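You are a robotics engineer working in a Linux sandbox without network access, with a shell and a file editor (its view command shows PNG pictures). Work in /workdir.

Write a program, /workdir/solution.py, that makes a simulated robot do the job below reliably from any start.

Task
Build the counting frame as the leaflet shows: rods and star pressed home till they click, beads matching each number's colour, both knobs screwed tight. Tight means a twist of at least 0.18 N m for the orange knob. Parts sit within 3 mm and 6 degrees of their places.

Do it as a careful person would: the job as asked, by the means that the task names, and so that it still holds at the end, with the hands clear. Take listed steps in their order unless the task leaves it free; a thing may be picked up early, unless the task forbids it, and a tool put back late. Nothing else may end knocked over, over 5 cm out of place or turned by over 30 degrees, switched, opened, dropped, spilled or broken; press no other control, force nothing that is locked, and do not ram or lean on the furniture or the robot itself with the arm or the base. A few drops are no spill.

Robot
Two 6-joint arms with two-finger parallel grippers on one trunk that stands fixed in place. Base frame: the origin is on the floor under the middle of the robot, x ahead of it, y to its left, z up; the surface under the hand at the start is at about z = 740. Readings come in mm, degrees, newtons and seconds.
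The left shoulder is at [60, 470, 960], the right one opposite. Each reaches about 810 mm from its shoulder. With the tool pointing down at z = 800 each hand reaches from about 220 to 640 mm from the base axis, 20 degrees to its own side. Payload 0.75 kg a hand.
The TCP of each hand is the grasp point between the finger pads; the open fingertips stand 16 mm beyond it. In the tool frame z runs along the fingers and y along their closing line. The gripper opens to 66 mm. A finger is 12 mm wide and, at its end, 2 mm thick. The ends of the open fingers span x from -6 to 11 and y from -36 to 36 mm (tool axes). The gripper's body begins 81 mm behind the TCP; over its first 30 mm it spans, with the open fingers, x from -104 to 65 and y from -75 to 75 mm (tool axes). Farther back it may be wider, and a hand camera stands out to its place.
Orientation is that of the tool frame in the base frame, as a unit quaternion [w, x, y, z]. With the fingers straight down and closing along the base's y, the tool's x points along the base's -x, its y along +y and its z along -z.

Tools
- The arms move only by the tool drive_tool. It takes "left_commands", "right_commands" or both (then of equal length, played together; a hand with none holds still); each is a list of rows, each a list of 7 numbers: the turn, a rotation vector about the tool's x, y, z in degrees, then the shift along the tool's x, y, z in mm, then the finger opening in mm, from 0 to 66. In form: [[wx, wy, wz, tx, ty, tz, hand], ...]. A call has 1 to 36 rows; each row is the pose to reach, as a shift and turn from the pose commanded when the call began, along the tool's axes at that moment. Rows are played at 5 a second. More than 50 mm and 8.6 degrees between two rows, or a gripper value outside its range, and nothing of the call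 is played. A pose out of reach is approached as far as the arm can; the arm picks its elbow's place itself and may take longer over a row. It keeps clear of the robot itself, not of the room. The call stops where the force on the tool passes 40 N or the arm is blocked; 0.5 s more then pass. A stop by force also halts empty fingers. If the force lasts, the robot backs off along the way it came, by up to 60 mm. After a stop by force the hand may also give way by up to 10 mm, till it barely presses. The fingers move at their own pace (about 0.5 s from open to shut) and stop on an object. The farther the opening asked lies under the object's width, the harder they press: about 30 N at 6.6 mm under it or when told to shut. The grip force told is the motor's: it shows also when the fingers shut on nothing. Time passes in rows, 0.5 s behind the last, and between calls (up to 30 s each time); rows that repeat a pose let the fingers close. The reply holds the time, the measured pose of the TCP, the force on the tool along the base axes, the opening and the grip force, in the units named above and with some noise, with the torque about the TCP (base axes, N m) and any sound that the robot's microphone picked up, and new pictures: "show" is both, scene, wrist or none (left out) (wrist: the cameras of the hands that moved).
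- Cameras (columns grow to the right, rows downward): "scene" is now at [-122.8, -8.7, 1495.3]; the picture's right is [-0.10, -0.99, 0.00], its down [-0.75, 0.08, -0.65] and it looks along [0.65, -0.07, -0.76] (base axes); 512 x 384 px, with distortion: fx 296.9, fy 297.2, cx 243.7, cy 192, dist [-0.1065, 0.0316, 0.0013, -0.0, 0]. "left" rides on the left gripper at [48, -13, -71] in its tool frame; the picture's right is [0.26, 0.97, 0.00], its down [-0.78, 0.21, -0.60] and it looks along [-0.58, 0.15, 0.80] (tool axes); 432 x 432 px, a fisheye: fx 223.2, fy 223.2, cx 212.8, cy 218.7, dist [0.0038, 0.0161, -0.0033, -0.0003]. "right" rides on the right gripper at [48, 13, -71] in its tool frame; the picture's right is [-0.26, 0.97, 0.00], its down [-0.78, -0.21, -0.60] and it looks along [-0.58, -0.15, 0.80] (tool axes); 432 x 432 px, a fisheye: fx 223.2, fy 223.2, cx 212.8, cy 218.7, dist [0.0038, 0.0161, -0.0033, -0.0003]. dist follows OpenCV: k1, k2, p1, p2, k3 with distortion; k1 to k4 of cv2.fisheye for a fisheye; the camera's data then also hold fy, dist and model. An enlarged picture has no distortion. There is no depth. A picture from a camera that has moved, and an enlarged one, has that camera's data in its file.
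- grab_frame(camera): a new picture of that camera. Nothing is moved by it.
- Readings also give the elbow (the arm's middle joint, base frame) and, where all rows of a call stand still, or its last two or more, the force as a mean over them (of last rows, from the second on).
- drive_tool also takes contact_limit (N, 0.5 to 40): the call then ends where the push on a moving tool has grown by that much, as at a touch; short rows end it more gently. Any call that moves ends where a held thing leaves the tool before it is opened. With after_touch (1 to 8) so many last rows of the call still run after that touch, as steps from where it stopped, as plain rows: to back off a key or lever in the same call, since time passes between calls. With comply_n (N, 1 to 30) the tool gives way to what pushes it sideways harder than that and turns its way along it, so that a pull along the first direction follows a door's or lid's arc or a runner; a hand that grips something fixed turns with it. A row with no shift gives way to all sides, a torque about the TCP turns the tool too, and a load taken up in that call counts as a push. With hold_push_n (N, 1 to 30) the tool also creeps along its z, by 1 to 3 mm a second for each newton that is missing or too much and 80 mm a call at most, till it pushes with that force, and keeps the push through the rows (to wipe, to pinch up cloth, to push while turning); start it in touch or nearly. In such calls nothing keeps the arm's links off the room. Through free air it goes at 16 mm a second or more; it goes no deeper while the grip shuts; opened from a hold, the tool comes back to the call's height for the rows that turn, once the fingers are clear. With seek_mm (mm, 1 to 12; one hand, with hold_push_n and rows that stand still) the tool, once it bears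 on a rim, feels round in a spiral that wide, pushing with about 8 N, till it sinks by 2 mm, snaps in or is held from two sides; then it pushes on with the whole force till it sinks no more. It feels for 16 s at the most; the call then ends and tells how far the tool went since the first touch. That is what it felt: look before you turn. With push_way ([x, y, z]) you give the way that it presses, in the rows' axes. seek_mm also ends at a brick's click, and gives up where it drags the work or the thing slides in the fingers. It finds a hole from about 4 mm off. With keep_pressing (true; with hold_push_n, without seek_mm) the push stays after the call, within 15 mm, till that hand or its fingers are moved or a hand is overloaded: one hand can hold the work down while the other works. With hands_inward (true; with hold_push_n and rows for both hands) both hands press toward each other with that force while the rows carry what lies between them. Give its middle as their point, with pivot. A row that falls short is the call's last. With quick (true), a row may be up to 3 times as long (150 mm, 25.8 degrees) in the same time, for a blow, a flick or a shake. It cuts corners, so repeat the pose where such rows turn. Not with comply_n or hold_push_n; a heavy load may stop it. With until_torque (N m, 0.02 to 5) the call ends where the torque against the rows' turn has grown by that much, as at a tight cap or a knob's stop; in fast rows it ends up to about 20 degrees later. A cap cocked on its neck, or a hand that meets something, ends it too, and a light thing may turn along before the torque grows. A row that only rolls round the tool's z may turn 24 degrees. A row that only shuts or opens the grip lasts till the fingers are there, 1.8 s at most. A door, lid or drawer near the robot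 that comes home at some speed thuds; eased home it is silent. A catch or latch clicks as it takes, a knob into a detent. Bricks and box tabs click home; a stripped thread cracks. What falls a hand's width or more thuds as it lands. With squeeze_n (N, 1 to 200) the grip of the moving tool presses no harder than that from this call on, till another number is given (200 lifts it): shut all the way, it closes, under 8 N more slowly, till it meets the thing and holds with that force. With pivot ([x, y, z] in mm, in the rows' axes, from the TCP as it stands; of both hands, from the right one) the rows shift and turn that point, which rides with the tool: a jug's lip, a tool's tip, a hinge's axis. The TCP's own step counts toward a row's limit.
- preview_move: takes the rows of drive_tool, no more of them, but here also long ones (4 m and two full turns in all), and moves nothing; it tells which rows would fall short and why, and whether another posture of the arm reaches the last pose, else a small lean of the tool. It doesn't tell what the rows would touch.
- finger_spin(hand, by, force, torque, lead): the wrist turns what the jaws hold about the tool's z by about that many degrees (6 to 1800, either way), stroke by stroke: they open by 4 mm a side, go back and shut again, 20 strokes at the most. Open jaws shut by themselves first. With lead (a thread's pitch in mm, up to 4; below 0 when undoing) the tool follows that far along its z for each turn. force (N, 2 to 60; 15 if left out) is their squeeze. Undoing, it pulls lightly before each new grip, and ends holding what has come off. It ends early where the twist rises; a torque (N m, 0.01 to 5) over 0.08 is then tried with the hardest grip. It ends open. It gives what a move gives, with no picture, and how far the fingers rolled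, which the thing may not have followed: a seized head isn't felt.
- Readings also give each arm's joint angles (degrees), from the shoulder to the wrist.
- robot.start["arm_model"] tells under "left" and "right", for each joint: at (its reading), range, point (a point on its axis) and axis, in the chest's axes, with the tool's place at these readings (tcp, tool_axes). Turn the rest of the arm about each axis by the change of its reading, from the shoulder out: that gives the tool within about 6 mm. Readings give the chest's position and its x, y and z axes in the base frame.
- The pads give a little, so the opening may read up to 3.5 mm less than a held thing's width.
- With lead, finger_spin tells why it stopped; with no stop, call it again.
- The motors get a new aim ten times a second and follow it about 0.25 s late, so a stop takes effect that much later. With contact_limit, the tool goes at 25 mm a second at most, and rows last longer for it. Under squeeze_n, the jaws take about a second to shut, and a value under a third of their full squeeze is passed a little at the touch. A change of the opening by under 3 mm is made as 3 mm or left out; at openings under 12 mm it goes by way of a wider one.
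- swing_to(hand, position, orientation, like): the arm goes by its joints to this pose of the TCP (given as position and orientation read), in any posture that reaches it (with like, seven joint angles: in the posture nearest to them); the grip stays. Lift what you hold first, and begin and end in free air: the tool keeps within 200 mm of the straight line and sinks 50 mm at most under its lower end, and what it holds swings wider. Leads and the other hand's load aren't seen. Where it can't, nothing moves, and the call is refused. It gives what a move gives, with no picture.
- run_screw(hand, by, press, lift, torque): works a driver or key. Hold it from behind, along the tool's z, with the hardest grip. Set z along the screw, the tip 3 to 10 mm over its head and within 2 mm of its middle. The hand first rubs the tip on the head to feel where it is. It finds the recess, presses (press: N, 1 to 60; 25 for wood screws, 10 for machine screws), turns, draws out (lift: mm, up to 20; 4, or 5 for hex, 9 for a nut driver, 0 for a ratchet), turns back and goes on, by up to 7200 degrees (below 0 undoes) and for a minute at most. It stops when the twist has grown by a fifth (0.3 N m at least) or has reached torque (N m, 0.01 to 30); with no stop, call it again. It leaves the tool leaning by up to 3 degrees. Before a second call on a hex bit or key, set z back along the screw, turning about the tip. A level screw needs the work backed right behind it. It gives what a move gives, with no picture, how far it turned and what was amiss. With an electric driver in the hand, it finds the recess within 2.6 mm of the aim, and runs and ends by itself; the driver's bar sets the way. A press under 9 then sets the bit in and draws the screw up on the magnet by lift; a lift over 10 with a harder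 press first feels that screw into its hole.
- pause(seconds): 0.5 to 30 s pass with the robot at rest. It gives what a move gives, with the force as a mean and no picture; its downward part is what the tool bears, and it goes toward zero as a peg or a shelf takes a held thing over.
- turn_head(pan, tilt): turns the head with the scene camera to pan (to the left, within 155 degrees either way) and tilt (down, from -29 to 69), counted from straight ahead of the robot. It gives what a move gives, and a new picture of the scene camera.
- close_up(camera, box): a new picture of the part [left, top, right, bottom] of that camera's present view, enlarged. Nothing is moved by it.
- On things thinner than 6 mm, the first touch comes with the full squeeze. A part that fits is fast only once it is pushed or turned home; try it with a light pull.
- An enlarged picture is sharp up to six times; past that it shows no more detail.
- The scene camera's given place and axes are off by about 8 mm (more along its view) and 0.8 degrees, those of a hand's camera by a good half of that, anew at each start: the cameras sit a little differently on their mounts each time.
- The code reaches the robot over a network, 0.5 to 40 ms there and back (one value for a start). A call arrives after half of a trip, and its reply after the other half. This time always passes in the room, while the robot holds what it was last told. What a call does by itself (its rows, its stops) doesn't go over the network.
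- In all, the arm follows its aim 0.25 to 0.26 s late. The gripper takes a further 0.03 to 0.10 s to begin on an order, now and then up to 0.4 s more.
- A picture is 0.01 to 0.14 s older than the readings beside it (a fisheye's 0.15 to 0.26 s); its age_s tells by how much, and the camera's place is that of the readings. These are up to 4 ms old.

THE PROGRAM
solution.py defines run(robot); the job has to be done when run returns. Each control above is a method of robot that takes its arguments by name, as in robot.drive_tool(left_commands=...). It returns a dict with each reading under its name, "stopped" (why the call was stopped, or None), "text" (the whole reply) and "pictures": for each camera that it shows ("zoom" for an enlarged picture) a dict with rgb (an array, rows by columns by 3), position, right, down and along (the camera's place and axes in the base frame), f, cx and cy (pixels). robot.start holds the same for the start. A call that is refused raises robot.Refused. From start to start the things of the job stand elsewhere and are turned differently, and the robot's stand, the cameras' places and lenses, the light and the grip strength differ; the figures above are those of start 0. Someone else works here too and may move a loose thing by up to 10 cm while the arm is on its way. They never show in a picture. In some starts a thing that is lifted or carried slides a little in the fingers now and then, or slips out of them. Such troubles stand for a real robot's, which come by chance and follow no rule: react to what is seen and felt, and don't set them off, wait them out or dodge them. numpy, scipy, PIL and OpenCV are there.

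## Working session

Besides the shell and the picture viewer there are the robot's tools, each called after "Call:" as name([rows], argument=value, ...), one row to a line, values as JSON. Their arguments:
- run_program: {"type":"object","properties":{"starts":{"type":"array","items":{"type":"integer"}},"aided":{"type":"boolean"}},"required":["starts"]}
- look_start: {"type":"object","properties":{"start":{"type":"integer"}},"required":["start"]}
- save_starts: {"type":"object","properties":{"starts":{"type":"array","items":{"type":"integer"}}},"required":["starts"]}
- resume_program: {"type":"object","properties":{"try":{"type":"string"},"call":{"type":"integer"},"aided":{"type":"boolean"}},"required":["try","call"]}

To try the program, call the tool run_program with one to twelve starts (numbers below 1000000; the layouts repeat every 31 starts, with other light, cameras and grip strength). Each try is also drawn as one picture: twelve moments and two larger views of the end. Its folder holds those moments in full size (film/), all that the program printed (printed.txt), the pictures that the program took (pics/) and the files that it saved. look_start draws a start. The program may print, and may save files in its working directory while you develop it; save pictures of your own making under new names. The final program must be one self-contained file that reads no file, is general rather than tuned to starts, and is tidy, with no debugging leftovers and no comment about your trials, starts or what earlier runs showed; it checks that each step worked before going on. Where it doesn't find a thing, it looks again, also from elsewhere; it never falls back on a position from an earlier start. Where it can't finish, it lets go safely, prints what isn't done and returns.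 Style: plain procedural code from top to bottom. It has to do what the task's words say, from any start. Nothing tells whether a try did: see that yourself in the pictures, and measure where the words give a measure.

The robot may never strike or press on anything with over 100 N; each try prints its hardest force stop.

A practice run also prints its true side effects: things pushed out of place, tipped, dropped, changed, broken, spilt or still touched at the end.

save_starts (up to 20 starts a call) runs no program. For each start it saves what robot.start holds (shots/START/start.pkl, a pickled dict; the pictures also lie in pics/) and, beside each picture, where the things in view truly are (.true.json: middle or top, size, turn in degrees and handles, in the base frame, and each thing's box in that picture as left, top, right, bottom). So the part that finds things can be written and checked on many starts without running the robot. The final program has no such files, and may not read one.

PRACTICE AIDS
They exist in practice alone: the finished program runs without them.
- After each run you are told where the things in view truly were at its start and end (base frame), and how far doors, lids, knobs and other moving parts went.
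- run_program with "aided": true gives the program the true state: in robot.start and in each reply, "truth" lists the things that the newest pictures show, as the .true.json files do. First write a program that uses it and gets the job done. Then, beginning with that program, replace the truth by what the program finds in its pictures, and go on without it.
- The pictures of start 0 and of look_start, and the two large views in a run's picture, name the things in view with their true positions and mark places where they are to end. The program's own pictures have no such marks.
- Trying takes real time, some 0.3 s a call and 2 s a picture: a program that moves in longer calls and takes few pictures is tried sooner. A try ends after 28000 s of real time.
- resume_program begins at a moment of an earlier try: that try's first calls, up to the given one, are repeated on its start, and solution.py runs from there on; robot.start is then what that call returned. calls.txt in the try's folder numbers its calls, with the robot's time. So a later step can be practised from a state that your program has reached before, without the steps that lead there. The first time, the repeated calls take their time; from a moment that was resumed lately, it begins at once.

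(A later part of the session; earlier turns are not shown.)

```bash
cd /workdir && cat src/a_geometry.py src/b_motion.py src/c_vision.py
```

```text
"""Builds the counting frame of the leaflet with two soft arms that are guided by their cameras.

Lengths are in mm and angles in degrees. A pose is a 4 x 4 matrix in the robot's base frame; a step
is six numbers: a shift and a rotation vector along the base axes.
"""
import itertools
import re
from types import SimpleNamespace as Record

import cv2
import numpy as np
from scipy.optimize import least_squares
from scipy.spatial.transform import Rotation

TABLE = 740.0
UP = np.array([0.0, 0.0, 1.0])


class Stuck(Exception):
    """The job can't be finished."""


class Mishap(Exception):
    """Something didn't go as planned: look round and try again."""


# ---------------------------------------------------------------- geometry

def unit(vectors):
    vectors = np.asarray(vectors, float)
    return vectors / (np.linalg.norm(vectors, axis=-1, keepdims=True) + 1e-12)


def length(vectors):
    return np.linalg.norm(vectors, axis=-1)


def wrap(angle, period=360.0):
    return (angle + period / 2) % period - period / 2


def bearing(vector):
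    return np.degrees(np.arctan2(vector[1], vector[0]))


def level(angle):
    """The level unit vector with this bearing."""
    return np.array([np.cos(np.radians(angle)), np.sin(np.radians(angle)), 0.0])


def turn(vector):
    return cv2.Rodrigues(np.radians(np.asarray(vector, float)))[0]


def turn_of(axes):
    return np.degrees(Rotation.from_matrix(axes[..., :3, :3]).as_rotvec())


def frame(position, axes=None, yaw=0.0):
    pose = np.eye(4)
    pose[:3, :3] = turn(UP * yaw) if axes is None else axes
    pose[:3, 3] = position
    return pose


def inverse(pose):
    return np.linalg.inv(pose)


def carry(pose, points):
    return np.asarray(points, float) @ pose[:3, :3].T + pose[:3, 3]


def shifted(pose, shift):
    return frame(pose[:3, 3] + shift, pose[:3, :3])


def stepped(pose, step):
    return frame(pose[:3, 3] + step[:3], turn(step[3:]) @ pose[:3, :3])


def step_between(start, end):
    spin = end[..., :3, :3] @ np.swapaxes(start[..., :3, :3], -1, -2)
    return np.concatenate([end[..., :3, 3] - start[..., :3, 3], turn_of(spin)], -1)


def yaw_of(pose):
    return bearing(pose[:3, 0])


def tool_axes(heading, tilt=0.0, roll=0.0):
    """Fingers down, then tilted outward along the heading, then rolled about themselves."""
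    return turn(UP * heading) @ turn([0, 180 - tilt, 0]) @ turn(UP * roll)


# ---------------------------------------------------------------- the arms' kinematics

UPPER_ARM, FOREARM, HAND = np.array([60.0, 0.0, 300.0]), 300.0, 200.0
JOINT_AXES = (2, 1, 1, 2, 1, 2)
JOINT_RANGE = np.array([[-170, 170], [-100, 66], [26, 168], [-110, 110], [18, 118], [-168, 168]])
USUAL_JOINTS = np.array([0.0, 30.0, 70.0, 0.0, 70.0, 0.0])


def links(arm, joints):
    """The frames of the six joints and of the tool; the joints may be a stack of postures."""
    angles = np.radians(joints)
    offsets = (arm.shoulder, 0, UPPER_ARM, UP * FOREARM, 0, 0, UP * HAND)
    frames = []
    for index, offset in enumerate(offsets):
        link = np.broadcast_to(np.eye(4), angles.shape[:-1] + (4, 4)).copy()
        link[..., :3, 3] = offset
        if index < 6:
            a, b = (JOINT_AXES[index] + 1) % 3, (JOINT_AXES[index] + 2) % 3
            link[..., a, a] = link[..., b, b] = np.cos(angles[..., index])
            link[..., b, a] = np.sin(angles[..., index])
            link[..., a, b] = -link[..., b, a]
        frames.append(frames[-1] @ link if frames else link)
    return frames


def forward(arm, joints):
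    return links(arm, joints)[-1]


def backward(arm, pose):
    """The joints for a pose with the elbow up; a pose that is too far gives a stretched arm."""
    wrist = pose[:3, 3] - pose[:3, 2] * HAND - arm.shoulder
    upper, crook = length(UPPER_ARM), np.arctan2(UPPER_ARM[0], UPPER_ARM[2])
    bend = np.arccos(np.clip((wrist @ wrist - upper ** 2 - FOREARM ** 2) / (2 * upper * FOREARM), -1, 1))
    lean = np.arctan2(length(wrist[:2]), wrist[2]) - np.arctan2(FOREARM * np.sin(bend), upper + FOREARM * np.cos(bend))
    rest = (turn(UP * bearing(wrist)) @ turn([0, np.degrees(lean + bend), 0])).T @ pose[:3, :3]
    return np.degrees([np.arctan2(wrist[1], wrist[0]), lean - crook, bend + crook, np.arctan2(rest[1, 2], rest[0, 2]),
                       np.arccos(np.clip(rest[2, 2], -1, 1)), np.arctan2(rest[2, 1], -rest[2, 0])])


def jacobian(arm, joints, point):
    """The step of a point that rides with the tool, for one degree of each joint."""
    frames = links(arm, joints)
    axes = np.array([frames[index][:3, axis] for index, axis in enumerate(JOINT_AXES)])
    levers = point - np.array([link[:3, 3] for link in frames[:6]])
    return np.vstack([np.radians(np.cross(axes, levers)).T, axes.T])


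def joint_errors(joints, error):
    """True minus read joint angles: an offset, a part that grows with the angle, and sag."""
    lean = np.radians(np.cumsum(joints[..., [1, 2, 4]], -1))
    wrong = error[:6] + error[6:12] * np.radians(joints - USUAL_JOINTS)
    wrong[..., [1, 2, 4]] += error[12:15] * (np.sin(lean) - [0.5, 1.0, 0.0])
    return wrong


def true_tool(arm, joints):
    return forward(arm, joints + joint_errors(joints, arm.error))


def joints_for(arm, pose):
    """The joint readings at which the tool truly has this pose."""
    true = backward(arm, pose)
    return true - joint_errors(true - joint_errors(true, arm.error), arm.error)


def room_of(joints):
    """How many degrees the joints stay within their range; below 0 they are out of it."""
    return min(np.min(joints - JOINT_RANGE[:, 0]), np.min(JOINT_RANGE[:, 1] - joints))


def room_in_joints(arm, pose):
    return room_of(joints_for(arm, pose))


# ---------------------------------------------------------------- moving

CAMERA_PLACE = np.array([48.0, 13.0, -71.0])
OPEN, SHUT = 66.0, 0.0
STIFFNESS = np.array([2.5, 4.0, 5.5, 1.2, 2.3, 0.6])


def read_pose(reply, side):
    w, x, y, z = reply[side + '_orientation']
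    return frame(reply[side + '_position'], Rotation.from_quat([x, y, z, w]).as_matrix())


def picture_pose(picture):
    axes = np.array([picture['right'], picture['down'], picture['along']], float).T
    return frame(picture['position'], Rotation.from_matrix(axes).as_matrix())


def new_arm(robot, side):
    start, sign = robot.start, 1 if side == 'left' else -1
    tool, camera = read_pose(start, side), picture_pose(start['pictures'][side])
    mount = frame(CAMERA_PLACE * [1, -sign, 1], tool[:3, :3].T @ camera[:3, :3])
    shoulder = np.add(start['chest position'], start['arm_model'][side]['point'][1]).round()
    arm = Record(robot=robot, side=side, sign=sign, shoulder=shoulder, mount=mount, error=np.zeros(21),
                 bias=tool[:3, 3] - (camera @ inverse(mount))[:3, 3], lens=start['pictures'][side],
                 balance=None, command=tool, adrift=False, opening=OPEN, load=None, clicked=False)
    note(arm, start)
    return arm


def note(arm, reply):
    """Keeps what a reply tells about the arm."""
    arm.reply, arm.still = reply, False
    arm.joints = backward(arm, shifted(read_pose(reply, arm.side), -arm.bias))
    arm.tool = true_tool(arm, arm.joints)
    arm.width = reply[arm.side + '_opening']
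    arm.force = np.array(reply[arm.side + '_ft_force'])
    arm.clicked |= bool(re.search(r'heard:.*(snap|click)', reply.get('text', '')))


def droop(arm, joints):
    """How far each joint hangs under its command, and how far friction holds it back either way."""
    frames = links(arm, joints)
    reach = length(0.7 * frames[4][:2, 3] + 0.3 * frames[6][:2, 3] - arm.shoulder[:2])
    hang = np.array([0.0, 0.0033 * reach - 0.33, 0.4, 0.0, 0.05, 0.0])
    return hang, np.array([0.15, 0.4 + 0.52 * hang[1], 0.42, 0.2, 0.28, 0.15])


def play(arm, commands, opening=None, **options):
    """Commands these joint postures, one a row, with rows put in where a step is too long."""
    arm.opening = arm.opening if opening is None else opening
    poses = [arm.command]
    for joints in commands:
        last = poses[-1]
        step = step_between(last, forward(arm, joints))
        rolling = length(step[:3]) + length(np.cross(step[3:], last[:3, 2])) < 1e-4
        count = int(max(length(step[:3]) / 48, length(step[3:]) / (23.5 if rolling else 8.3))) + 1
        poses += [stepped(last, step * (index + 1) / count) for index in range(count)]
    for first in range(1, len(poses), 36):
        moves = [inverse(arm.command) @ pose for pose in poses[first:first + 36]]
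        rows = [[*map(float, turn_of(move)), *map(float, move[:3, 3]), float(arm.opening)] for move in moves]
        reply = arm.robot.drive_tool(**{arm.side + '_commands': rows}, **options)
        note(arm, reply)
        if reply['stopped'] or 'out of reach' in reply['text']:
            arm.command, arm.adrift = forward(arm, rest_command(arm, arm.joints)), True
            return reply['stopped']
        arm.command = poses[first + len(moves) - 1]
    return None


def rest_command(arm, joints):
    """The command under which the arm stays at these joints without straining."""
    return joints - droop(arm, joints)[0]


def follow(arm, path, opening=None):
    """Moves through these joint postures, with each joint led by its friction."""
    commands, last = [], arm.joints
    for joints in path:
        hang, friction = droop(arm, joints)
        commands.append(joints - hang + friction * np.clip((joints - last) / 0.1, -1, 1))
        last = joints
    stopped = play(arm, commands + [commands[-1], rest_command(arm, last)], opening)
    if stopped:
        raise Mishap(stopped)


def line(arm, *poses, speed=25.0):
    """Moves the tool straight from pose to pose, by this many mm a row."""
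    path, last = [], arm.tool
    for pose in poses:
        step = step_between(last, pose)
        count = int(max(length(step[:3]) / speed, length(step[3:]) / 6.0)) + 1
        path += [joints_for(arm, stepped(last, step * (index + 1) / count)) for index in range(count)]
        last = pose
    if min(room_of(joints) for joints in path) < min(room_of(arm.joints) - 2, -6):
        raise Mishap(f'the {arm.side} hand has no straight way to its goal')
    follow(arm, path)


def swing(arm, pose):
    """Goes to a pose by the joints, in free air, and tells whether it could. After this the
    commanded pose is known exactly, which it is not once a move has been stopped."""
    joints = rest_command(arm, joints_for(arm, pose))
    command = forward(arm, joints)
    x, y, z, w = Rotation.from_matrix(command[:3, :3]).as_quat()
    like = np.insert(joints * [-arm.sign, 1, 1, -arm.sign, 1, -arm.sign], 2, 0.0)
    try:
        reply = arm.robot.swing_to(hand=arm.side, position=command[:3, 3].tolist(),
                                   orientation=[float(w), float(x), float(y), float(z)], like=like.tolist())
    except arm.robot.Refused:
        return False
    note(arm, reply)
    arm.command, arm.adrift = command, bool(reply['stopped'])
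    return not arm.adrift


def wait(arm):
    """Waits till the arm has come to rest, as pictures are older than their readings."""
    for _ in range(4):
        if arm.still:
            break
        before = arm.tool
        note(arm, arm.robot.pause(seconds=0.5))
        arm.still = length(arm.tool[:3, 3] - before[:3, 3]) < 0.8


def parked(arm):
    return frame([250, arm.sign * 430, TABLE + 320], tool_axes(0))


# ---------------------------------------------------------------- pictures

WOOD_TINT = np.array([1.0, 0.81, 0.60])
PAINTS = {'purple': (256, 322, 0.28), 'blue': (195, 256, 0.33), 'red': (338, 370, 0.52), 'green': (80, 178, 0.27),
          'orange': (10, 27, 0.72), 'yellow': (36, 60, 0.68)}


def camera_pose(job, camera):
    """Where a camera truly is."""
    if camera is job.scene:
        return camera.given @ stepped(np.eye(4), camera.error)
    return camera.tool @ stepped(camera.mount, camera.error[15:])


def look(job, camera, points, margin=0.0):
    """An enlarged picture that takes in these points and a margin in mm round them."""
    if camera is not job.scene:
        wait(camera)
    lens, local = camera.lens, carry(inverse(camera_pose(job, camera)), np.reshape(points, (-1, 3)))
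    radius = np.minimum(np.arctan2(length(local[:, :2]), local[:, 2]), 1.0)
    if lens.get('model') != 'fisheye':
        radius = np.tan(radius) * (1 + lens.get('dist', [0])[0] * np.tan(radius) ** 2 * 0.8)
    pixels = unit(local[:, :2]) * radius[:, None] * lens['f'] + [lens['cx'], lens['cy']]
    border = (margin / length(local) * lens['f'])[:, None]
    size = np.array(lens['rgb'].shape[1::-1])
    low = np.clip((pixels - border).min(0), 0, size - 24)
    high = np.clip((pixels + border).max(0), low + 24, size)
    picture = job.robot.close_up(camera=camera.side, box=[*map(int, low), *map(int, high)])['pictures']['zoom']
    joints = None
    if camera is not job.scene:
        camera.joints = joints = backward(camera, picture_pose(picture) @ inverse(camera.mount))
        camera.tool = true_tool(camera, joints)
    return new_view(camera, picture['rgb'], picture['f'], [picture['cx'], picture['cy']], camera_pose(job, camera), joints)


def new_view(camera, rgb, focal, centre, pose, joints):
    image = cv2.GaussianBlur(rgb.astype(np.float32), (0, 0), 0.7)
    if camera.balance is None:
        camera.balance = colour_balance(image)
    return Record(camera=camera, image=image * camera.balance, focal=focal, centre=np.array(centre), pose=pose, joints=joints)


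def colour_balance(image):
    """The gains that give the wood in a picture its usual tint."""
    hue, saturation, value = np.moveaxis(cv2.cvtColor(image / 255, cv2.COLOR_RGB2HSV), -1, 0)
    wood = image[(hue > 12) & (hue < 75) & (saturation > 0.15) & (value > 0.3) & (value < 0.98)]
    if len(wood) < 1000:
        return np.ones(3, np.float32)
    gains = WOOD_TINT / np.median(wood / wood[:, :1], 0)
    return (gains / gains.mean()).astype(np.float32)


def painted(colours, paint, depth=1.0):
    """Which of these colours are of this paint. Less depth admits the paler shades of a glossy flank."""
    hue, saturation, value = np.moveaxis(cv2.cvtColor(np.ascontiguousarray(colours / 255), cv2.COLOR_RGB2HSV), -1, 0)
    low, high, least = PAINTS[paint]
    return ((hue - low) % 360 < high - low) & (saturation > least * depth) & (saturation * value > (0.3 if least > 0.6 else 0.08) * depth)


def project(view, points):
    local = carry(inverse(view.pose), points)
    return local[..., :2] / np.maximum(local[..., 2:], 1.0) * view.focal + view.centre


def in_picture(view, pixels, border=2):
    return np.all((pixels > border) & (pixels < np.array(view.image.shape[1::-1]) - 1 - border), -1)


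def sample(image, pixels):
    pixels = pixels.astype(np.float32)
    return cv2.remap(image, pixels[..., 0], pixels[..., 1], cv2.INTER_LINEAR, borderMode=cv2.BORDER_REPLICATE)


def on_level(view, pixels, height):
    """Where the rays through these pixels meet a level plane."""
    flat = (np.reshape(pixels, (-1, 2)) - view.centre) / view.focal
    rays = np.c_[flat, np.ones(len(flat))] @ view.pose[:3, :3].T
    return view.pose[:3, 3] + rays * ((height - view.pose[2, 3]) / np.minimum(rays[:, 2], -1e-3))[:, None]


def patches(view, mask, height, least, most):
    """The middles, on a level plane, of the patches of a mask that show so many square mm to the camera."""
    _, _, stats, middles = cv2.connectedComponentsWithStats(mask.astype(np.uint8))
    places = on_level(view, middles[1:], height)
    local = carry(inverse(view.pose), places)
    area = stats[1:, 4] * (local[:, 2] / view.focal) ** 2 * local[:, 2] / length(local)
    return places[(area > least) & (area < most)]


# ---------------------------------------------------------------- fitting shapes to pictures
# A shape is a function of the eye's place in the thing's own frame. It gives the outlines seen from
# there as (points, tangents, kind), running counter-clockwise. The kind is a paint, 'hole', 'steel' or 'wood'.

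def ring(middle, radius, count=16):
    angles = np.arange(count) * 2 * np.pi / count
    spokes = np.c_[np.cos(angles), np.sin(angles), np.zeros(count)]
    return middle + radius * spokes, np.cross(UP, spokes)


def lathe(profile, middle=(0.0, 0.0, 0.0)):
    """Points on the body that a profile of (radius, height) sweeps out round an upright axis."""
    return np.vstack([ring(np.add(middle, UP * height), radius, 48)[0] for radius, height in profile])


def silhouette(bodies, eye, spacing):
    """The outline of convex bodies taken together; each is a cloud of points."""
    middle = np.vstack(bodies).mean(0)
    toward = unit(eye - middle)
    across = unit(np.cross(toward, [0.31, 0.57, 0.11]))

    def flat(points):
        return (points - eye) @ np.c_[across, np.cross(toward, across)] * (length(eye - middle) / ((eye - points) @ toward))[:, None]

    hulls = [body[cv2.convexHull(flat(body).astype(np.float32), returnPoints=False)[:, 0]] for body in bodies]
    rims = [np.roll(flat(hull), -1, 0) - flat(hull) for hull in hulls]
    pieces = []
    for hull, rim in zip(hulls, rims):
        run = np.append(0, np.cumsum(length(rim)))
        marks = np.arange(spacing / 2, run[-1], spacing)
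        side = np.searchsorted(run, marks) - 1
        sides = (np.roll(hull, -1, 0) - hull)[side]
        points = hull[side] + sides * ((marks - run[side]) / length(rim)[side])[:, None]
        free = np.ones(len(points), bool)
        for other, other_rim in zip(hulls, rims):
            if other is not hull:
                outward = unit(other_rim[:, ::-1] * [1, -1])
                free &= np.sum((flat(points)[:, None] - flat(other)) * outward, -1).max(1) > 0.8
        pieces.append((points[free], unit(sides[free])))
    return tuple(map(np.vstack, zip(*pieces)))


def find_edges(view, points, tangents, kind, reach):
    """Seeks the edge across each outline point. Gives the outward normals, how far out the edges lie,
    which were found, which are in the picture, and the size of a pixel there."""
    rays = points - view.pose[:3, 3]
    normals = unit(np.cross(rays, tangents))
    pixel = np.maximum(rays @ view.pose[:3, 2], 1.0) / view.focal
    stride = max(reach, 2.5 * np.median(pixel)) / 12
    gap = int(np.clip(np.ceil(1.2 * np.median(pixel) / stride), 1, 6))
    skirt = 2 * gap + 1
    offsets = np.arange(-12 - skirt, 13 + skirt) * stride
    across = points[:, None] + offsets[:, None] * normals[:, None]
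    smear = tangents * np.maximum(pixel, 0.6 if kind == 'wood' else 0.0)[:, None]
    colours = sum(sample(view.image, project(view, across + way * smear[:, None])) for way in (-1, 0, 1)) / 3
    inner, outer = colours[:, :25], colours[:, -25:]
    rise = colours[:, skirt + gap:skirt + gap + 25] - colours[:, skirt - gap:skirt - gap + 25]
    strength = length(rise)
    if kind in PAINTS:
        fitting = painted(inner, kind, 0.65) & ~painted(outer, kind, 0.8)
    elif kind == 'hole':
        fitting = inner.sum(-1) < 0.62 * outer.sum(-1)
    elif kind == 'steel':
        fitting = (inner[..., 0] < 1.3 * inner[..., 2] + 10) & (outer[..., 0] > 1.2 * outer[..., 2])
    else:
        fitting = (inner.sum(-1) > 150) & (inner[..., 0] > 1.12 * inner[..., 2])
    peak = (strength[:, 1:-1] >= strength[:, :-2]) & (strength[:, 1:-1] >= strength[:, 2:]) & fitting[:, 1:-1]
    score = np.sqrt(strength[:, 1:-1]) * peak * np.exp(-0.5 * (np.arange(-11, 12) / 11) ** 2)
    best, each = score.argmax(1) + 1, np.arange(len(points))
    before, top, after = (strength[each, best + way] for way in (-1, 0, 1))
    found = peak[each, best - 1] & (top > (5 if kind == 'wood' else 12))
    distance = (best - 12 + 0.5 * (before - after) / np.minimum(before - 2 * top + after, -1e-6)) * stride
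    shown = in_picture(view, project(view, points), 4)
    return normals, np.where(found, distance, 0.0), found & shown, shown, pixel


def new_part(shape, pose, spread):
    """A thing to be fitted: its shape, its expected pose and how far it may be from that."""
    return Record(shape=shape, pose=pose, spread=np.array(spread, float), support=0.0, count=0)


def gather_edges(view, part, reach):
    """Points on the edges found for a part, with their normals and weights, and how many were sought."""
    rows, sought = [np.zeros((0, 8))], 0
    for points, tangents, kind in part.shape(carry(inverse(part.pose), view.pose[:3, 3])):
        if not len(points):
            continue
        points = carry(part.pose, points)
        normals, distance, found, shown, pixel = find_edges(view, points, tangents @ part.pose[:3, :3].T, kind, reach)
        noise = np.hypot(0.12, 0.4 * pixel) * (1.5 if kind == 'wood' else 1.0)
        rows.append(np.c_[points, normals, distance, noise][found])
        sought += shown.sum()
    return np.vstack(rows), sought


def fit(views, part, reaches=(4.0, 2.0, 1.0)):
    """Moves a part till its outlines lie on the edges in the views, and notes how well they do."""
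    expected, prior = part.pose, np.diag(part.spread ** -2.0)
    for reach in reaches:
        gathered = [gather_edges(view, part, reach) for view in views]
        edges = np.vstack([rows for rows, _ in gathered])
        normals, distance, noise = edges[:, 3:6], edges[:, 6], edges[:, 7]
        slopes = np.c_[normals, np.radians(np.cross(edges[:, :3] - part.pose[:3, 3], normals))]
        pull, step = prior @ step_between(part.pose, expected), np.zeros(6)
        for tolerance in np.geomspace(reach, reach / 8, 6):
            weights = 1 / (1 + ((distance - slopes @ step) / np.maximum(tolerance, 1.5 * noise)) ** 2) ** 2 / (2 * noise) ** 2
            part.certainty = slopes.T @ (slopes * weights[:, None])
            step = np.linalg.solve(part.certainty + prior, slopes.T @ (weights * distance) + pull)
        part.pose = stepped(part.pose, step)
    part.count = int(np.sum(np.abs(distance - slopes @ step) < 2.5 * noise))
    part.support = part.count / max(sum(sought for _, sought in gathered), 1)
    return part
```

```bash
cd /workdir && cat src/d_base.py src/e_calibration.py src/f_parts.py
```

```text
# ---------------------------------------------------------------- the base
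# Its frame lies in the middle of its top, with x from digit 1 to digit 4 and y toward the back.

BASE_HEIGHT, BASE_HALF = 30.0, np.array([145.0, 60.0, 0.0])
COLOURS = ('purple', 'blue', 'red', 'green')
HOLES = np.array([[along, 18.0, 0.0] for along in (-75, -25, 25, 75)])
POSTS = np.array([[along, 18.0, 0.0] for along in (-122, 122)])
STUD_TOP = 117.0
DIGIT_STROKES = (
    [[(-7, 8.9), (0.4, 14.9), (0.3, -15)], [(-7, -15), (7.7, -15)]],
    [[(-8.2, 9.5), (-6.2, 12.6), (-3.4, 14.3), (0.2, 15), (3.8, 14), (7, 11.3), (8.3, 7.4), (8.1, 4.1), (6.5, 1.2),
      (-9.1, -15), (8.4, -15.1)]],
    [[(-7.2, 11.4), (-4.6, 13.9), (0, 15), (3.6, 14.2), (7, 11.6), (8.2, 6.9), (6.7, 3.8), (4.3, 1.7), (0.9, 0.5), (-2.1, 0.6)],
     [(0.4, 0.7), (4.4, -0.4), (7.8, -3.4), (8.8, -8.4), (6.9, -12), (3.9, -14.3), (-1.1, -15.2), (-5.1, -13.9), (-7.9, -11.3)]],
    [[(4.6, -14.9), (4.7, 14.8), (-10.4, -6.2), (9.9, -6.2)]])


def distance_to_segments(points, starts, ends):
    """The distance of each point from the nearest of these line segments."""
    spans, offsets = ends - starts, points[..., None, :] - starts
    share = np.clip(np.sum(offsets * spans, -1) / np.maximum(np.sum(spans * spans, -1), 1e-9), 0, 1)
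    return length(offsets - share[..., None] * spans).min(-1)


def stroke_outline(strokes, middle, radius=2.69):
    """The outline of a digit that is drawn with a round pen."""
    starts = np.array([[*point, 0.0] for stroke in strokes for point in stroke[:-1]]) + middle
    ends = np.array([[*point, 0.0] for stroke in strokes for point in stroke[1:]]) + middle
    pieces = [ring(corner, radius, 7) for corner in np.unique(np.vstack([starts, ends]), axis=0)]
    for start, end in [*zip(starts, ends), *zip(ends, starts)]:
        count, way = max(round(length(end - start) / 2.5), 1), unit(end - start)
        points = start + np.outer((np.arange(count) + 0.5) / count, end - start) + radius * np.cross(way, UP)
        pieces.append((points, np.tile(way, (count, 1))))
    points, tangents = map(np.vstack, zip(*pieces))
    outside = distance_to_segments(points + 0.8 * np.cross(tangents, UP), starts, ends) > radius + 0.79
    return points[outside], tangents[outside]


DIGITS = [(*stroke_outline(strokes, hole - [0, 50, 0]), colour) for strokes, hole, colour in zip(DIGIT_STROKES, HOLES, COLOURS)]
DIGIT_MIDDLES = np.array([points.mean(0) for points, _, _ in DIGITS])
BASE_FACE = np.array([[along, across, 0.0] for along in (-88, 88) for across in (-52, 25)])


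def base_shape(empty_holes):
    holes = [(*map(np.vstack, zip(*[ring(hole, 4.18) for hole in HOLES[empty_holes]])), 'hole')] if empty_holes else []
    return lambda eye: DIGITS + holes


def base_guesses(view, height):
    """Poses of the base at which patches of the digits' paints stand in a row, the best first."""
    spots = [patches(view, painted(view.image, colour), height, 40, 520) for colour in COLOURS]
    guesses = []
    for first, second in itertools.combinations(range(4), 2):
        model = DIGIT_MIDDLES[second] - DIGIT_MIDDLES[first]
        for one, other in itertools.product(spots[first], spots[second]):
            scale = length(other - one) / length(model)
            if not 0.75 < scale < 1.33:
                continue
            axes = turn(UP * (bearing(other - one) - bearing(model)))
            places = one + scale * (DIGIT_MIDDLES - DIGIT_MIDDLES[first]) @ axes.T
            misses = np.array([min(length(found - place), default=99) for found, place in zip(spots, places)])
            if np.sum(misses < 9) >= 3:
                middle = view.pose[:3, 3] + (places.mean(0) - view.pose[:3, 3]) / scale
                guesses.append((np.minimum(misses, 9).sum(), frame(middle - axes @ DIGIT_MIDDLES.mean(0), axes)))
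    return [pose for _, pose in sorted(guesses, key=lambda guess: guess[0])]


def base_in_view(job, view, expected=None):
    """The base as fitted in a view, or None. It is sought where expected, then by its digits."""
    shape, best = base_shape(job.empty_holes), None
    guesses = base_guesses(view, job.table + BASE_HEIGHT)[:4]
    for guess in guesses if expected is None else [expected] + guesses:
        part = fit([view], new_part(shape, guess, [10, 10, 10, 4, 4, 4]), (6, 4, 3, 2, 1, 1))
        if part.support > 0.45 and part.count > 70 and (best is None or part.count > best.count):
            best = part
            if part.support > 0.7:
                break
    return best


# ---------------------------------------------------------------- calibration
# Every view of the base tells where a camera truly was. From these follow the errors of the joints
# and of the cameras' mounts. A new placement begins whenever the base may have moved.

ARM_SPREAD = np.array([0.8] * 3 + [2.5] * 3 + [0.25] * 9 + [3.5, 3.5, 5.0, 0.3, 0.3, 0.3])
SCENE_SPREAD = np.array([8.0, 8.0, 16.0, 0.8, 0.8, 0.8])


def add_sighting(job, view, base):
    doubt = np.linalg.inv(base.certainty + 1e-3 * np.eye(6)) + np.diag([0.2] * 3 + [0.04] * 3) ** 2
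    if view.joints is not None:
        slack = 0.07 * jacobian(view.camera, view.joints, base.pose[:3, 3])
        doubt += slack @ slack.T
    job.sightings.append(Record(camera=view.camera, joints=view.joints, seen=inverse(view.pose) @ base.pose,
                                weight=np.linalg.inv(np.linalg.cholesky(doubt)), placement=len(job.placements) - 1))


def calibration_misfits(values, job):
    """How badly the sightings agree, given the cameras' errors, the table's height and the placements."""
    placements = np.array([frame([x, y, values[48] + BASE_HEIGHT], yaw=yaw) for x, y, yaw in values[49:].reshape(-1, 3)])
    misfits = []
    for camera, error in zip((job.left, job.right, job.scene), np.split(values[:48], [21, 42])):
        own = [sighting for sighting in job.sightings if sighting.camera is camera]
        if not own:
            continue
        if camera is job.scene:
            eyes = camera.given @ stepped(np.eye(4), error)
        else:
            joints = np.array([sighting.joints for sighting in own])
            eyes = forward(camera, joints + joint_errors(joints, error)) @ stepped(camera.mount, error[15:])
        steps = step_between(placements[[sighting.placement for sighting in own]], eyes @ np.array([sighting.seen for sighting in own]))
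        misfits.append(np.einsum('nij,nj->ni', np.array([sighting.weight for sighting in own]), steps))
    prior = np.r_[values[:48] / np.r_[ARM_SPREAD, ARM_SPREAD, SCENE_SPREAD], (values[48] - TABLE) / 1.0]
    return np.r_[np.vstack(misfits).ravel(), prior]


def calibrate(job):
    """Fits the errors to all sightings, and tells how many times its expected size the misfit is."""
    values = np.r_[job.left.error, job.right.error, job.scene.error, job.table, np.ravel(job.placements)]
    result = least_squares(calibration_misfits, values, args=(job,), method='lm', ftol=1e-5)
    values = result.x
    job.left.error, job.right.error, job.scene.error = np.split(values[:48], [21, 42])
    job.table, job.placements = values[48], list(values[49:].reshape(-1, 3))
    x, y, yaw = job.placements[-1]
    job.base = frame([x, y, job.table + BASE_HEIGHT], yaw=yaw)
    for arm in (job.left, job.right):
        arm.tool = true_tool(arm, arm.joints)
    return np.sqrt(np.sum(result.fun ** 2) / (6 * len(job.sightings)))


def viewing_pose(arm, target, distance, swivel=0.0, tilt=20.0, roll=0.0):
    """A pose from which the hand's camera sees the target past its fingertips, or None."""
    heading = bearing(target - arm.shoulder) + swivel * arm.sign
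    for more in range(0, 25, 3):
        axes = tool_axes(heading, tilt + more, roll * arm.sign)
        pose = frame(target - axes @ (unit([-0.15, 0.04 * arm.sign, 1]) * distance + arm.mount[:3, 3]), axes)
        pose[2, 3] = max(pose[2, 3], TABLE + 210)
        if room_in_joints(arm, pose) > 4:
            return pose
    return None


def base_from_head(job):
    """Finds the base with the head's camera. Gives the close view and the fit, or None."""
    regions = [[[x, y + across, job.table] for x in (near, near + 330) for across in (-220, 220)]
               for near, y in ((370, 0), (190, 0), (300, -200), (300, 200))]
    for region in ([carry(job.base, BASE_FACE * 1.3)] if job.base is not None else []) + regions:
        base = base_in_view(job, look(job, job.scene, region))
        if base and base.pose[0, 3] < 700:
            view = look(job, job.scene, carry(base.pose, BASE_FACE), 8)
            base = base_in_view(job, view, base.pose)
            if base:
                return view, base
    return None


def add_placement(job, view, base):
    job.placements.append(np.array([*base.pose[:2, 3], yaw_of(base.pose)]))
    job.base = frame([*base.pose[:2, 3], job.table + BASE_HEIGHT], yaw=yaw_of(base.pose))
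    add_sighting(job, view, base)


def sight_base(job, arm, stations):
    """Views the base from these stations of a hand's camera, and tells how many showed it."""
    face, count = carry(job.base, BASE_FACE), 0
    for station in stations:
        pose = viewing_pose(arm, face.mean(0), *station)
        if pose is None or not swing(arm, pose):
            continue
        view = look(job, arm, face, 12 if arm.error.any() else 45)
        base = base_in_view(job, view)
        if base:
            add_sighting(job, view, base)
            count += 1
    return count


def learn_errors(job):
    """Calibrates both arms and all cameras on the base where it stands."""
    stations = ((330, 0, 15, 0), (320, 40, 25, 75), (470, 25, 35, -60), (480, -10, 35, 40), (330, -45, 25, -75), (300, -15, 5, 60))
    for _ in range(3):
        job.sightings, job.placements = [], []
        found = base_from_head(job)
        if found is None:
            continue
        add_placement(job, *found)
        counts = []
        for arm in (job.left, job.right):
            counts.append(sight_base(job, arm, stations))
            swing(arm, parked(arm))
        if min(counts) >= 4 and calibrate(job) < 2.5:
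            return
        job.left.error, job.right.error, job.scene.error, job.table = np.zeros(21), np.zeros(21), np.zeros(6), TABLE
    raise Stuck('the base is not seen well enough to calibrate the cameras on it')


def new_job(robot):
    """Parks the arms, so that the head's camera sees the whole table, and sets up the records."""
    job = Record(robot=robot, left=new_arm(robot, 'left'), right=new_arm(robot, 'right'), table=TABLE, base=None,
                 empty_holes=[0, 1, 2, 3], loose=[], built=[], rims=np.zeros((0, 4)), holder=np.zeros((0, 4)))
    for arm in (job.left, job.right):
        swing(arm, parked(arm))
    picture = robot.turn_head(pan=0, tilt=50)['pictures']['scene']
    job.scene = Record(side='scene', lens=picture, given=picture_pose(picture), error=np.zeros(6), balance=None)
    return job


# ---------------------------------------------------------------- the loose parts
# The frame of each lies in its middle, with z along its hole or length. The rail's x runs along it,
# and the star's x toward one of its points.

HEIGHTS = {'rod': 126.0, 'rail': 12.0, 'knob': 24.0, 'star': 13.0, **dict.fromkeys(COLOURS, 18.0)}
RADII = {'rod': 4.0, 'rail': 14.0, 'knob': 14.0, 'star': 26.0, **dict.fromkeys(COLOURS, 15.0)}
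PAINT_OF = {'knob': 'orange', 'star': 'yellow', **{colour: colour for colour in COLOURS}}
TRAY_FLOOR, HOLDER_FLOOR, HOLDER_TOP = 5.0, 9.0, 35.0
RAIL_HALF, PEG_HEIGHT = 135.0, 9.0
RAIL_HOLES = np.array([[along, 0.0, 6.0] for along in (-122, -75, -25, 25, 75, 122)])


def rounded_rim(radius, height, rim):
    angles = np.radians([0, 22.5, 45, 67.5, 90])
    return list(zip(radius - rim + rim * np.cos(angles), height + np.sign(height) * rim * (np.sin(angles) - 1)))


def star_point(angle):
    corners = np.vstack([ring(level(angle) * 23, 3, 24)[0], level(angle + 36) * 14, level(angle - 36) * 14, np.zeros(3)])
    return np.vstack([corners + UP * 6.5, corners - UP * 6.5])


BODIES = {'knob': [lathe(rounded_rim(14, 12, 4) + [(14, -3.4)]), lathe([(8.7, -3.4), (8.7, -12)])],
          'star': [star_point(angle) for angle in range(0, 360, 72)],
          'post': [lathe([(9, -90), (9, -19.8), (8.2, -19)]), lathe([(4, -19), (4, -1.2), (2.8, 0)])],
          'rod': [lathe([(2.8, -63), (4, -61.8), (4, 61.8), (2.8, 63)])],
          **dict.fromkeys(COLOURS, [lathe(rounded_rim(15, 9, 3.2) + rounded_rim(15, -9, 3.2))])}


def rail_shape(eye):
    corners = np.array([[RAIL_HALF * x, 14.0 * y, 6.0] for x, y in ((-1, -1), (1, -1), (1, 1), (-1, 1), (-1, -1))])
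    sides = [(np.linspace(start, end, count + 2)[1:-1], np.tile(unit(end - start), (count, 1)))
             for start, end, count in zip(corners, corners[1:], (40, 8, 40, 8))]
    holes = [ring(hole, 4.45) for hole in RAIL_HOLES]
    return [(*map(np.vstack, zip(*holes)), 'hole'), (*map(np.vstack, zip(*sides)), 'wood')]


def rod_shape(eye):
    """The flanks of a rod and, more closely set, the rims of its ends. From near by, the end's bevel shows too."""
    points, tangents = silhouette(BODIES['rod'], eye, 0.6)
    kept = (np.abs(tangents[:, 2]) < 0.9) | (np.arange(len(points)) % 4 == 0)
    outlines = [(points[kept], tangents[kept], 'wood')]
    if eye[2] > 80 and length(eye) < 400:
        points, tangents = ring(UP * 61.8, 4.0, 28)
        near = np.sum(unit(points * [1, 1, 0]) * unit(eye - points), 1) > 0.15
        outlines += [(points[near], tangents[near], 'wood'), (*ring(UP * 63, 2.8, 24), 'wood')]
    return outlines


def post_shape(eye):
    """The outline of a post with its stud; its frame lies in the stud's tip."""
    points, tangents = silhouette(BODIES['post'], eye, 1.0)
    stud, shaft = points[:, 2] > -17, (points[:, 2] < -17) & (points[:, 2] > -85) & (np.arange(len(points)) % 2 == 0)
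    return [(points[stud], tangents[stud], 'steel'), (points[shaft], tangents[shaft], 'wood')]


def shape_of(kind):
    if kind in PAINT_OF:
        return lambda eye: [(*silhouette(BODIES[kind], eye, 1.5), PAINT_OF[kind])]
    return {'rail': rail_shape, 'rod': rod_shape, 'post': post_shape}[kind]


def fitted(views, kind, pose, spread, reaches=(4.0, 2.5, 1.5, 1.0), pivot=0.0, heights=(-np.inf, np.inf)):
    """A part fitted to views. Its spread holds for the point at the pivot's height, and only what lies between the heights shows."""
    def shape(eye):
        outlines = shape_of(kind)(eye + UP * pivot)
        showing = [(points[:, 2] > heights[0]) & (points[:, 2] < heights[1]) for points, _, _ in outlines]
        return [(points[kept] - UP * pivot, tangents[kept], edge) for (points, tangents, edge), kept in zip(outlines, showing)]

    part = fit(views, new_part(shape, pose @ frame(UP * pivot), spread), reaches)
    part.kind, part.pose = kind, part.pose @ frame(-UP * pivot)
    return part


def best_of(parts):
    return max(parts, key=lambda part: part.support, default=None)


def lying(position, heading):
    """The pose of a thing that lies on its side, with its z along the heading."""
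    return frame(position, turn(UP * heading) @ turn([0, 90, 0]))


def painted_parts(job, view, kind):
    """The beads of one colour, the knobs or the star that a view shows, upright or fallen over."""
    parts, floor = [], job.table + TRAY_FLOOR
    for place in patches(view, painted(view.image, PAINT_OF[kind]), floor + HEIGHTS[kind] / 2, 250, 2200):
        part = best_of(fitted([view], kind, frame(place, yaw=yaw), [6, 6, 3, 2, 2, 20 if kind == 'star' else 0.1])
                       for yaw in ((0, 18, 36, 54) if kind == 'star' else (0,)))
        if part.support < 0.8 and kind != 'star':
            place = on_level(view, project(view, place), floor + RADII[kind] - 2)[0]
            poses = [lying(place, heading) for heading in range(0, 360 if kind == 'knob' else 180, 30)]
            poses += [frame(place, turn([180, 0, 0]))] * (kind == 'knob')
            fallen = best_of(fitted([view], kind, pose, [6, 6, 3, 4, 4, 15]) for pose in poses)
            part = fallen if fallen.support > max(part.support + 0.15, 0.75) else part
        if part.support > 0.45:
            parts.append(part)
    return parts


def rod_tint(view):
    """How much greener than the wood round it each pixel is, as the rods' paler wood is."""
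    image = cv2.GaussianBlur(view.image, (0, 0), 1.0)
    tint = image @ np.float32([-0.53, 1.0, -0.47]) / (image.sum(-1) + 30) * 1000
    woody = (image[..., 2] < 0.85 * image[..., 0]) & (image[..., 2] > 0.45 * image[..., 0]) & (image[..., 0] > 60) & (tint < 25)
    around = cv2.medianBlur(np.clip(np.where(woody, tint, 0) * 4 + 128, 0, 255).astype(np.uint8), 31) / np.float32(4) - 32
    return np.clip(tint - around, -2, 6) * woody, woody


def rod_likeness(view, tint, woody, axis, height):
    """How much each pixel looks like the middle of a rod with this axis, at about this height."""
    pixels = np.moveaxis(np.indices(woody.shape)[::-1], 0, -1)
    places = on_level(view, pixels, height).reshape(*woody.shape, 3)
    along = unit(project(view, places + axis) - pixels)
    across = along[..., ::-1] * [1, -1]
    slopes = np.stack([cv2.Sobel(view.image, cv2.CV_32F, 1 - way, way) / 8 for way in (0, 1)], -1)
    edge = np.clip(length(np.sum(slopes * across[:, :, None], -1)) - length(np.sum(slopes * along[:, :, None], -1)), 0, 6).astype(np.float32)
    half = across * (RADII['rod'] * view.focal / length(places - view.pose[:3, 3]))[..., None]
    return (np.minimum(sample(edge, pixels + half), sample(edge, pixels - half)) * woody + tint).astype(np.float32)


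def rods_along(view, likeness, axis, height, seen):
    """Rods with this axis whose upper end is at this height and shows for the length seen."""
    ends = on_level(view, np.argwhere(likeness > 3)[:, ::-1], height)[:30000]
    if not len(ends):
        return []
    inside, beyond = (sample(likeness, project(view, ends[:, None] + np.outer(steps, axis)))
                      for steps in (-np.arange(1, seen, 3), np.arange(6, 24, 3)))
    scores = inside.mean(1) + 0.4 * (inside[:, :6].mean(1) - beyond.mean(1) - np.quantile(inside, 0.5, 1))
    rods = []
    while len(rods) < 6 and scores.max() > 3.0:
        end = ends[scores.argmax()]
        rods.append((scores.max(), end - axis * HEIGHTS['rod'] / 2))
        column = project(view, end + np.outer([100, -120], axis))
        scores[distance_to_segments(project(view, ends), column[:1], column[1:]) < 8 * view.focal / length(end - view.pose[:3, 3])] = 0
    return rods


def standing_rods(job, view):
    """The rods that stand upright in the holder."""
    top = job.table + HOLDER_FLOOR + HEIGHTS['rod']
    likeness = rod_likeness(view, *rod_tint(view), UP, top - 50)
    rods = []
    for score, middle in rods_along(view, likeness, UP, top, 95):
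        rods.append(fitted([view], 'rod', frame(middle), [4, 4, 0.5, 1, 1, 0.1], (2, 1.5), 60.0, (-35, 70)))
        rods[-1].support *= min(score / 8, 1.0)
    return [rod for rod in rods if rod.support > 0.35 and rod.pose[0, 3] > 330]


def rails_in_view(job, view):
    """The rail as found by the row of its holes."""
    grey, height = view.image.sum(-1), job.table + 22
    size = int(14 * view.focal / length(on_level(view, view.centre, height)[0] - view.pose[:3, 3])) | 1
    around = cv2.morphologyEx(grey, cv2.MORPH_CLOSE, cv2.getStructuringElement(cv2.MORPH_ELLIPSE, (size, size)))
    dark = (grey < 0.6 * around) & (view.image[..., 0] >= view.image[..., 2]) & (around > 150)
    spots, guesses = patches(view, dark, height, 10, 90), []
    for one, other in itertools.permutations(spots[:80], 2):
        if abs(length(other - one) - 50) < 5:
            places = (one + other) / 2 + np.outer(RAIL_HOLES[:, 0] / 50, other - one)
            misses = length(places[:, None] - spots).min(1)
            if np.sum(misses < 5 + np.abs(RAIL_HOLES[:, 0]) / 30) >= 4:
                guesses.append((np.minimum(misses, 9).sum(), frame((one + other) / 2 - UP * 6, yaw=bearing(other - one))))
    rail = best_of(fitted([view], 'rail', pose @ frame([0, 0, 6], turn([roll, 0, 0])) @ frame([0, 0, -6]), [10, 10, 10, 12, 12, 4], (6, 4, 3, 2, 1.5))
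                   for _, pose in sorted(guesses, key=lambda guess: guess[0])[:4] for roll in (-25, 0, 25))
    return [rail] if rail and rail.support > 0.4 else []


def parts_in_view(job, view, kind):
    if kind in PAINT_OF:
        return painted_parts(job, view, kind)
    return rails_in_view(job, view) if kind == 'rail' else standing_rods(job, view)
```

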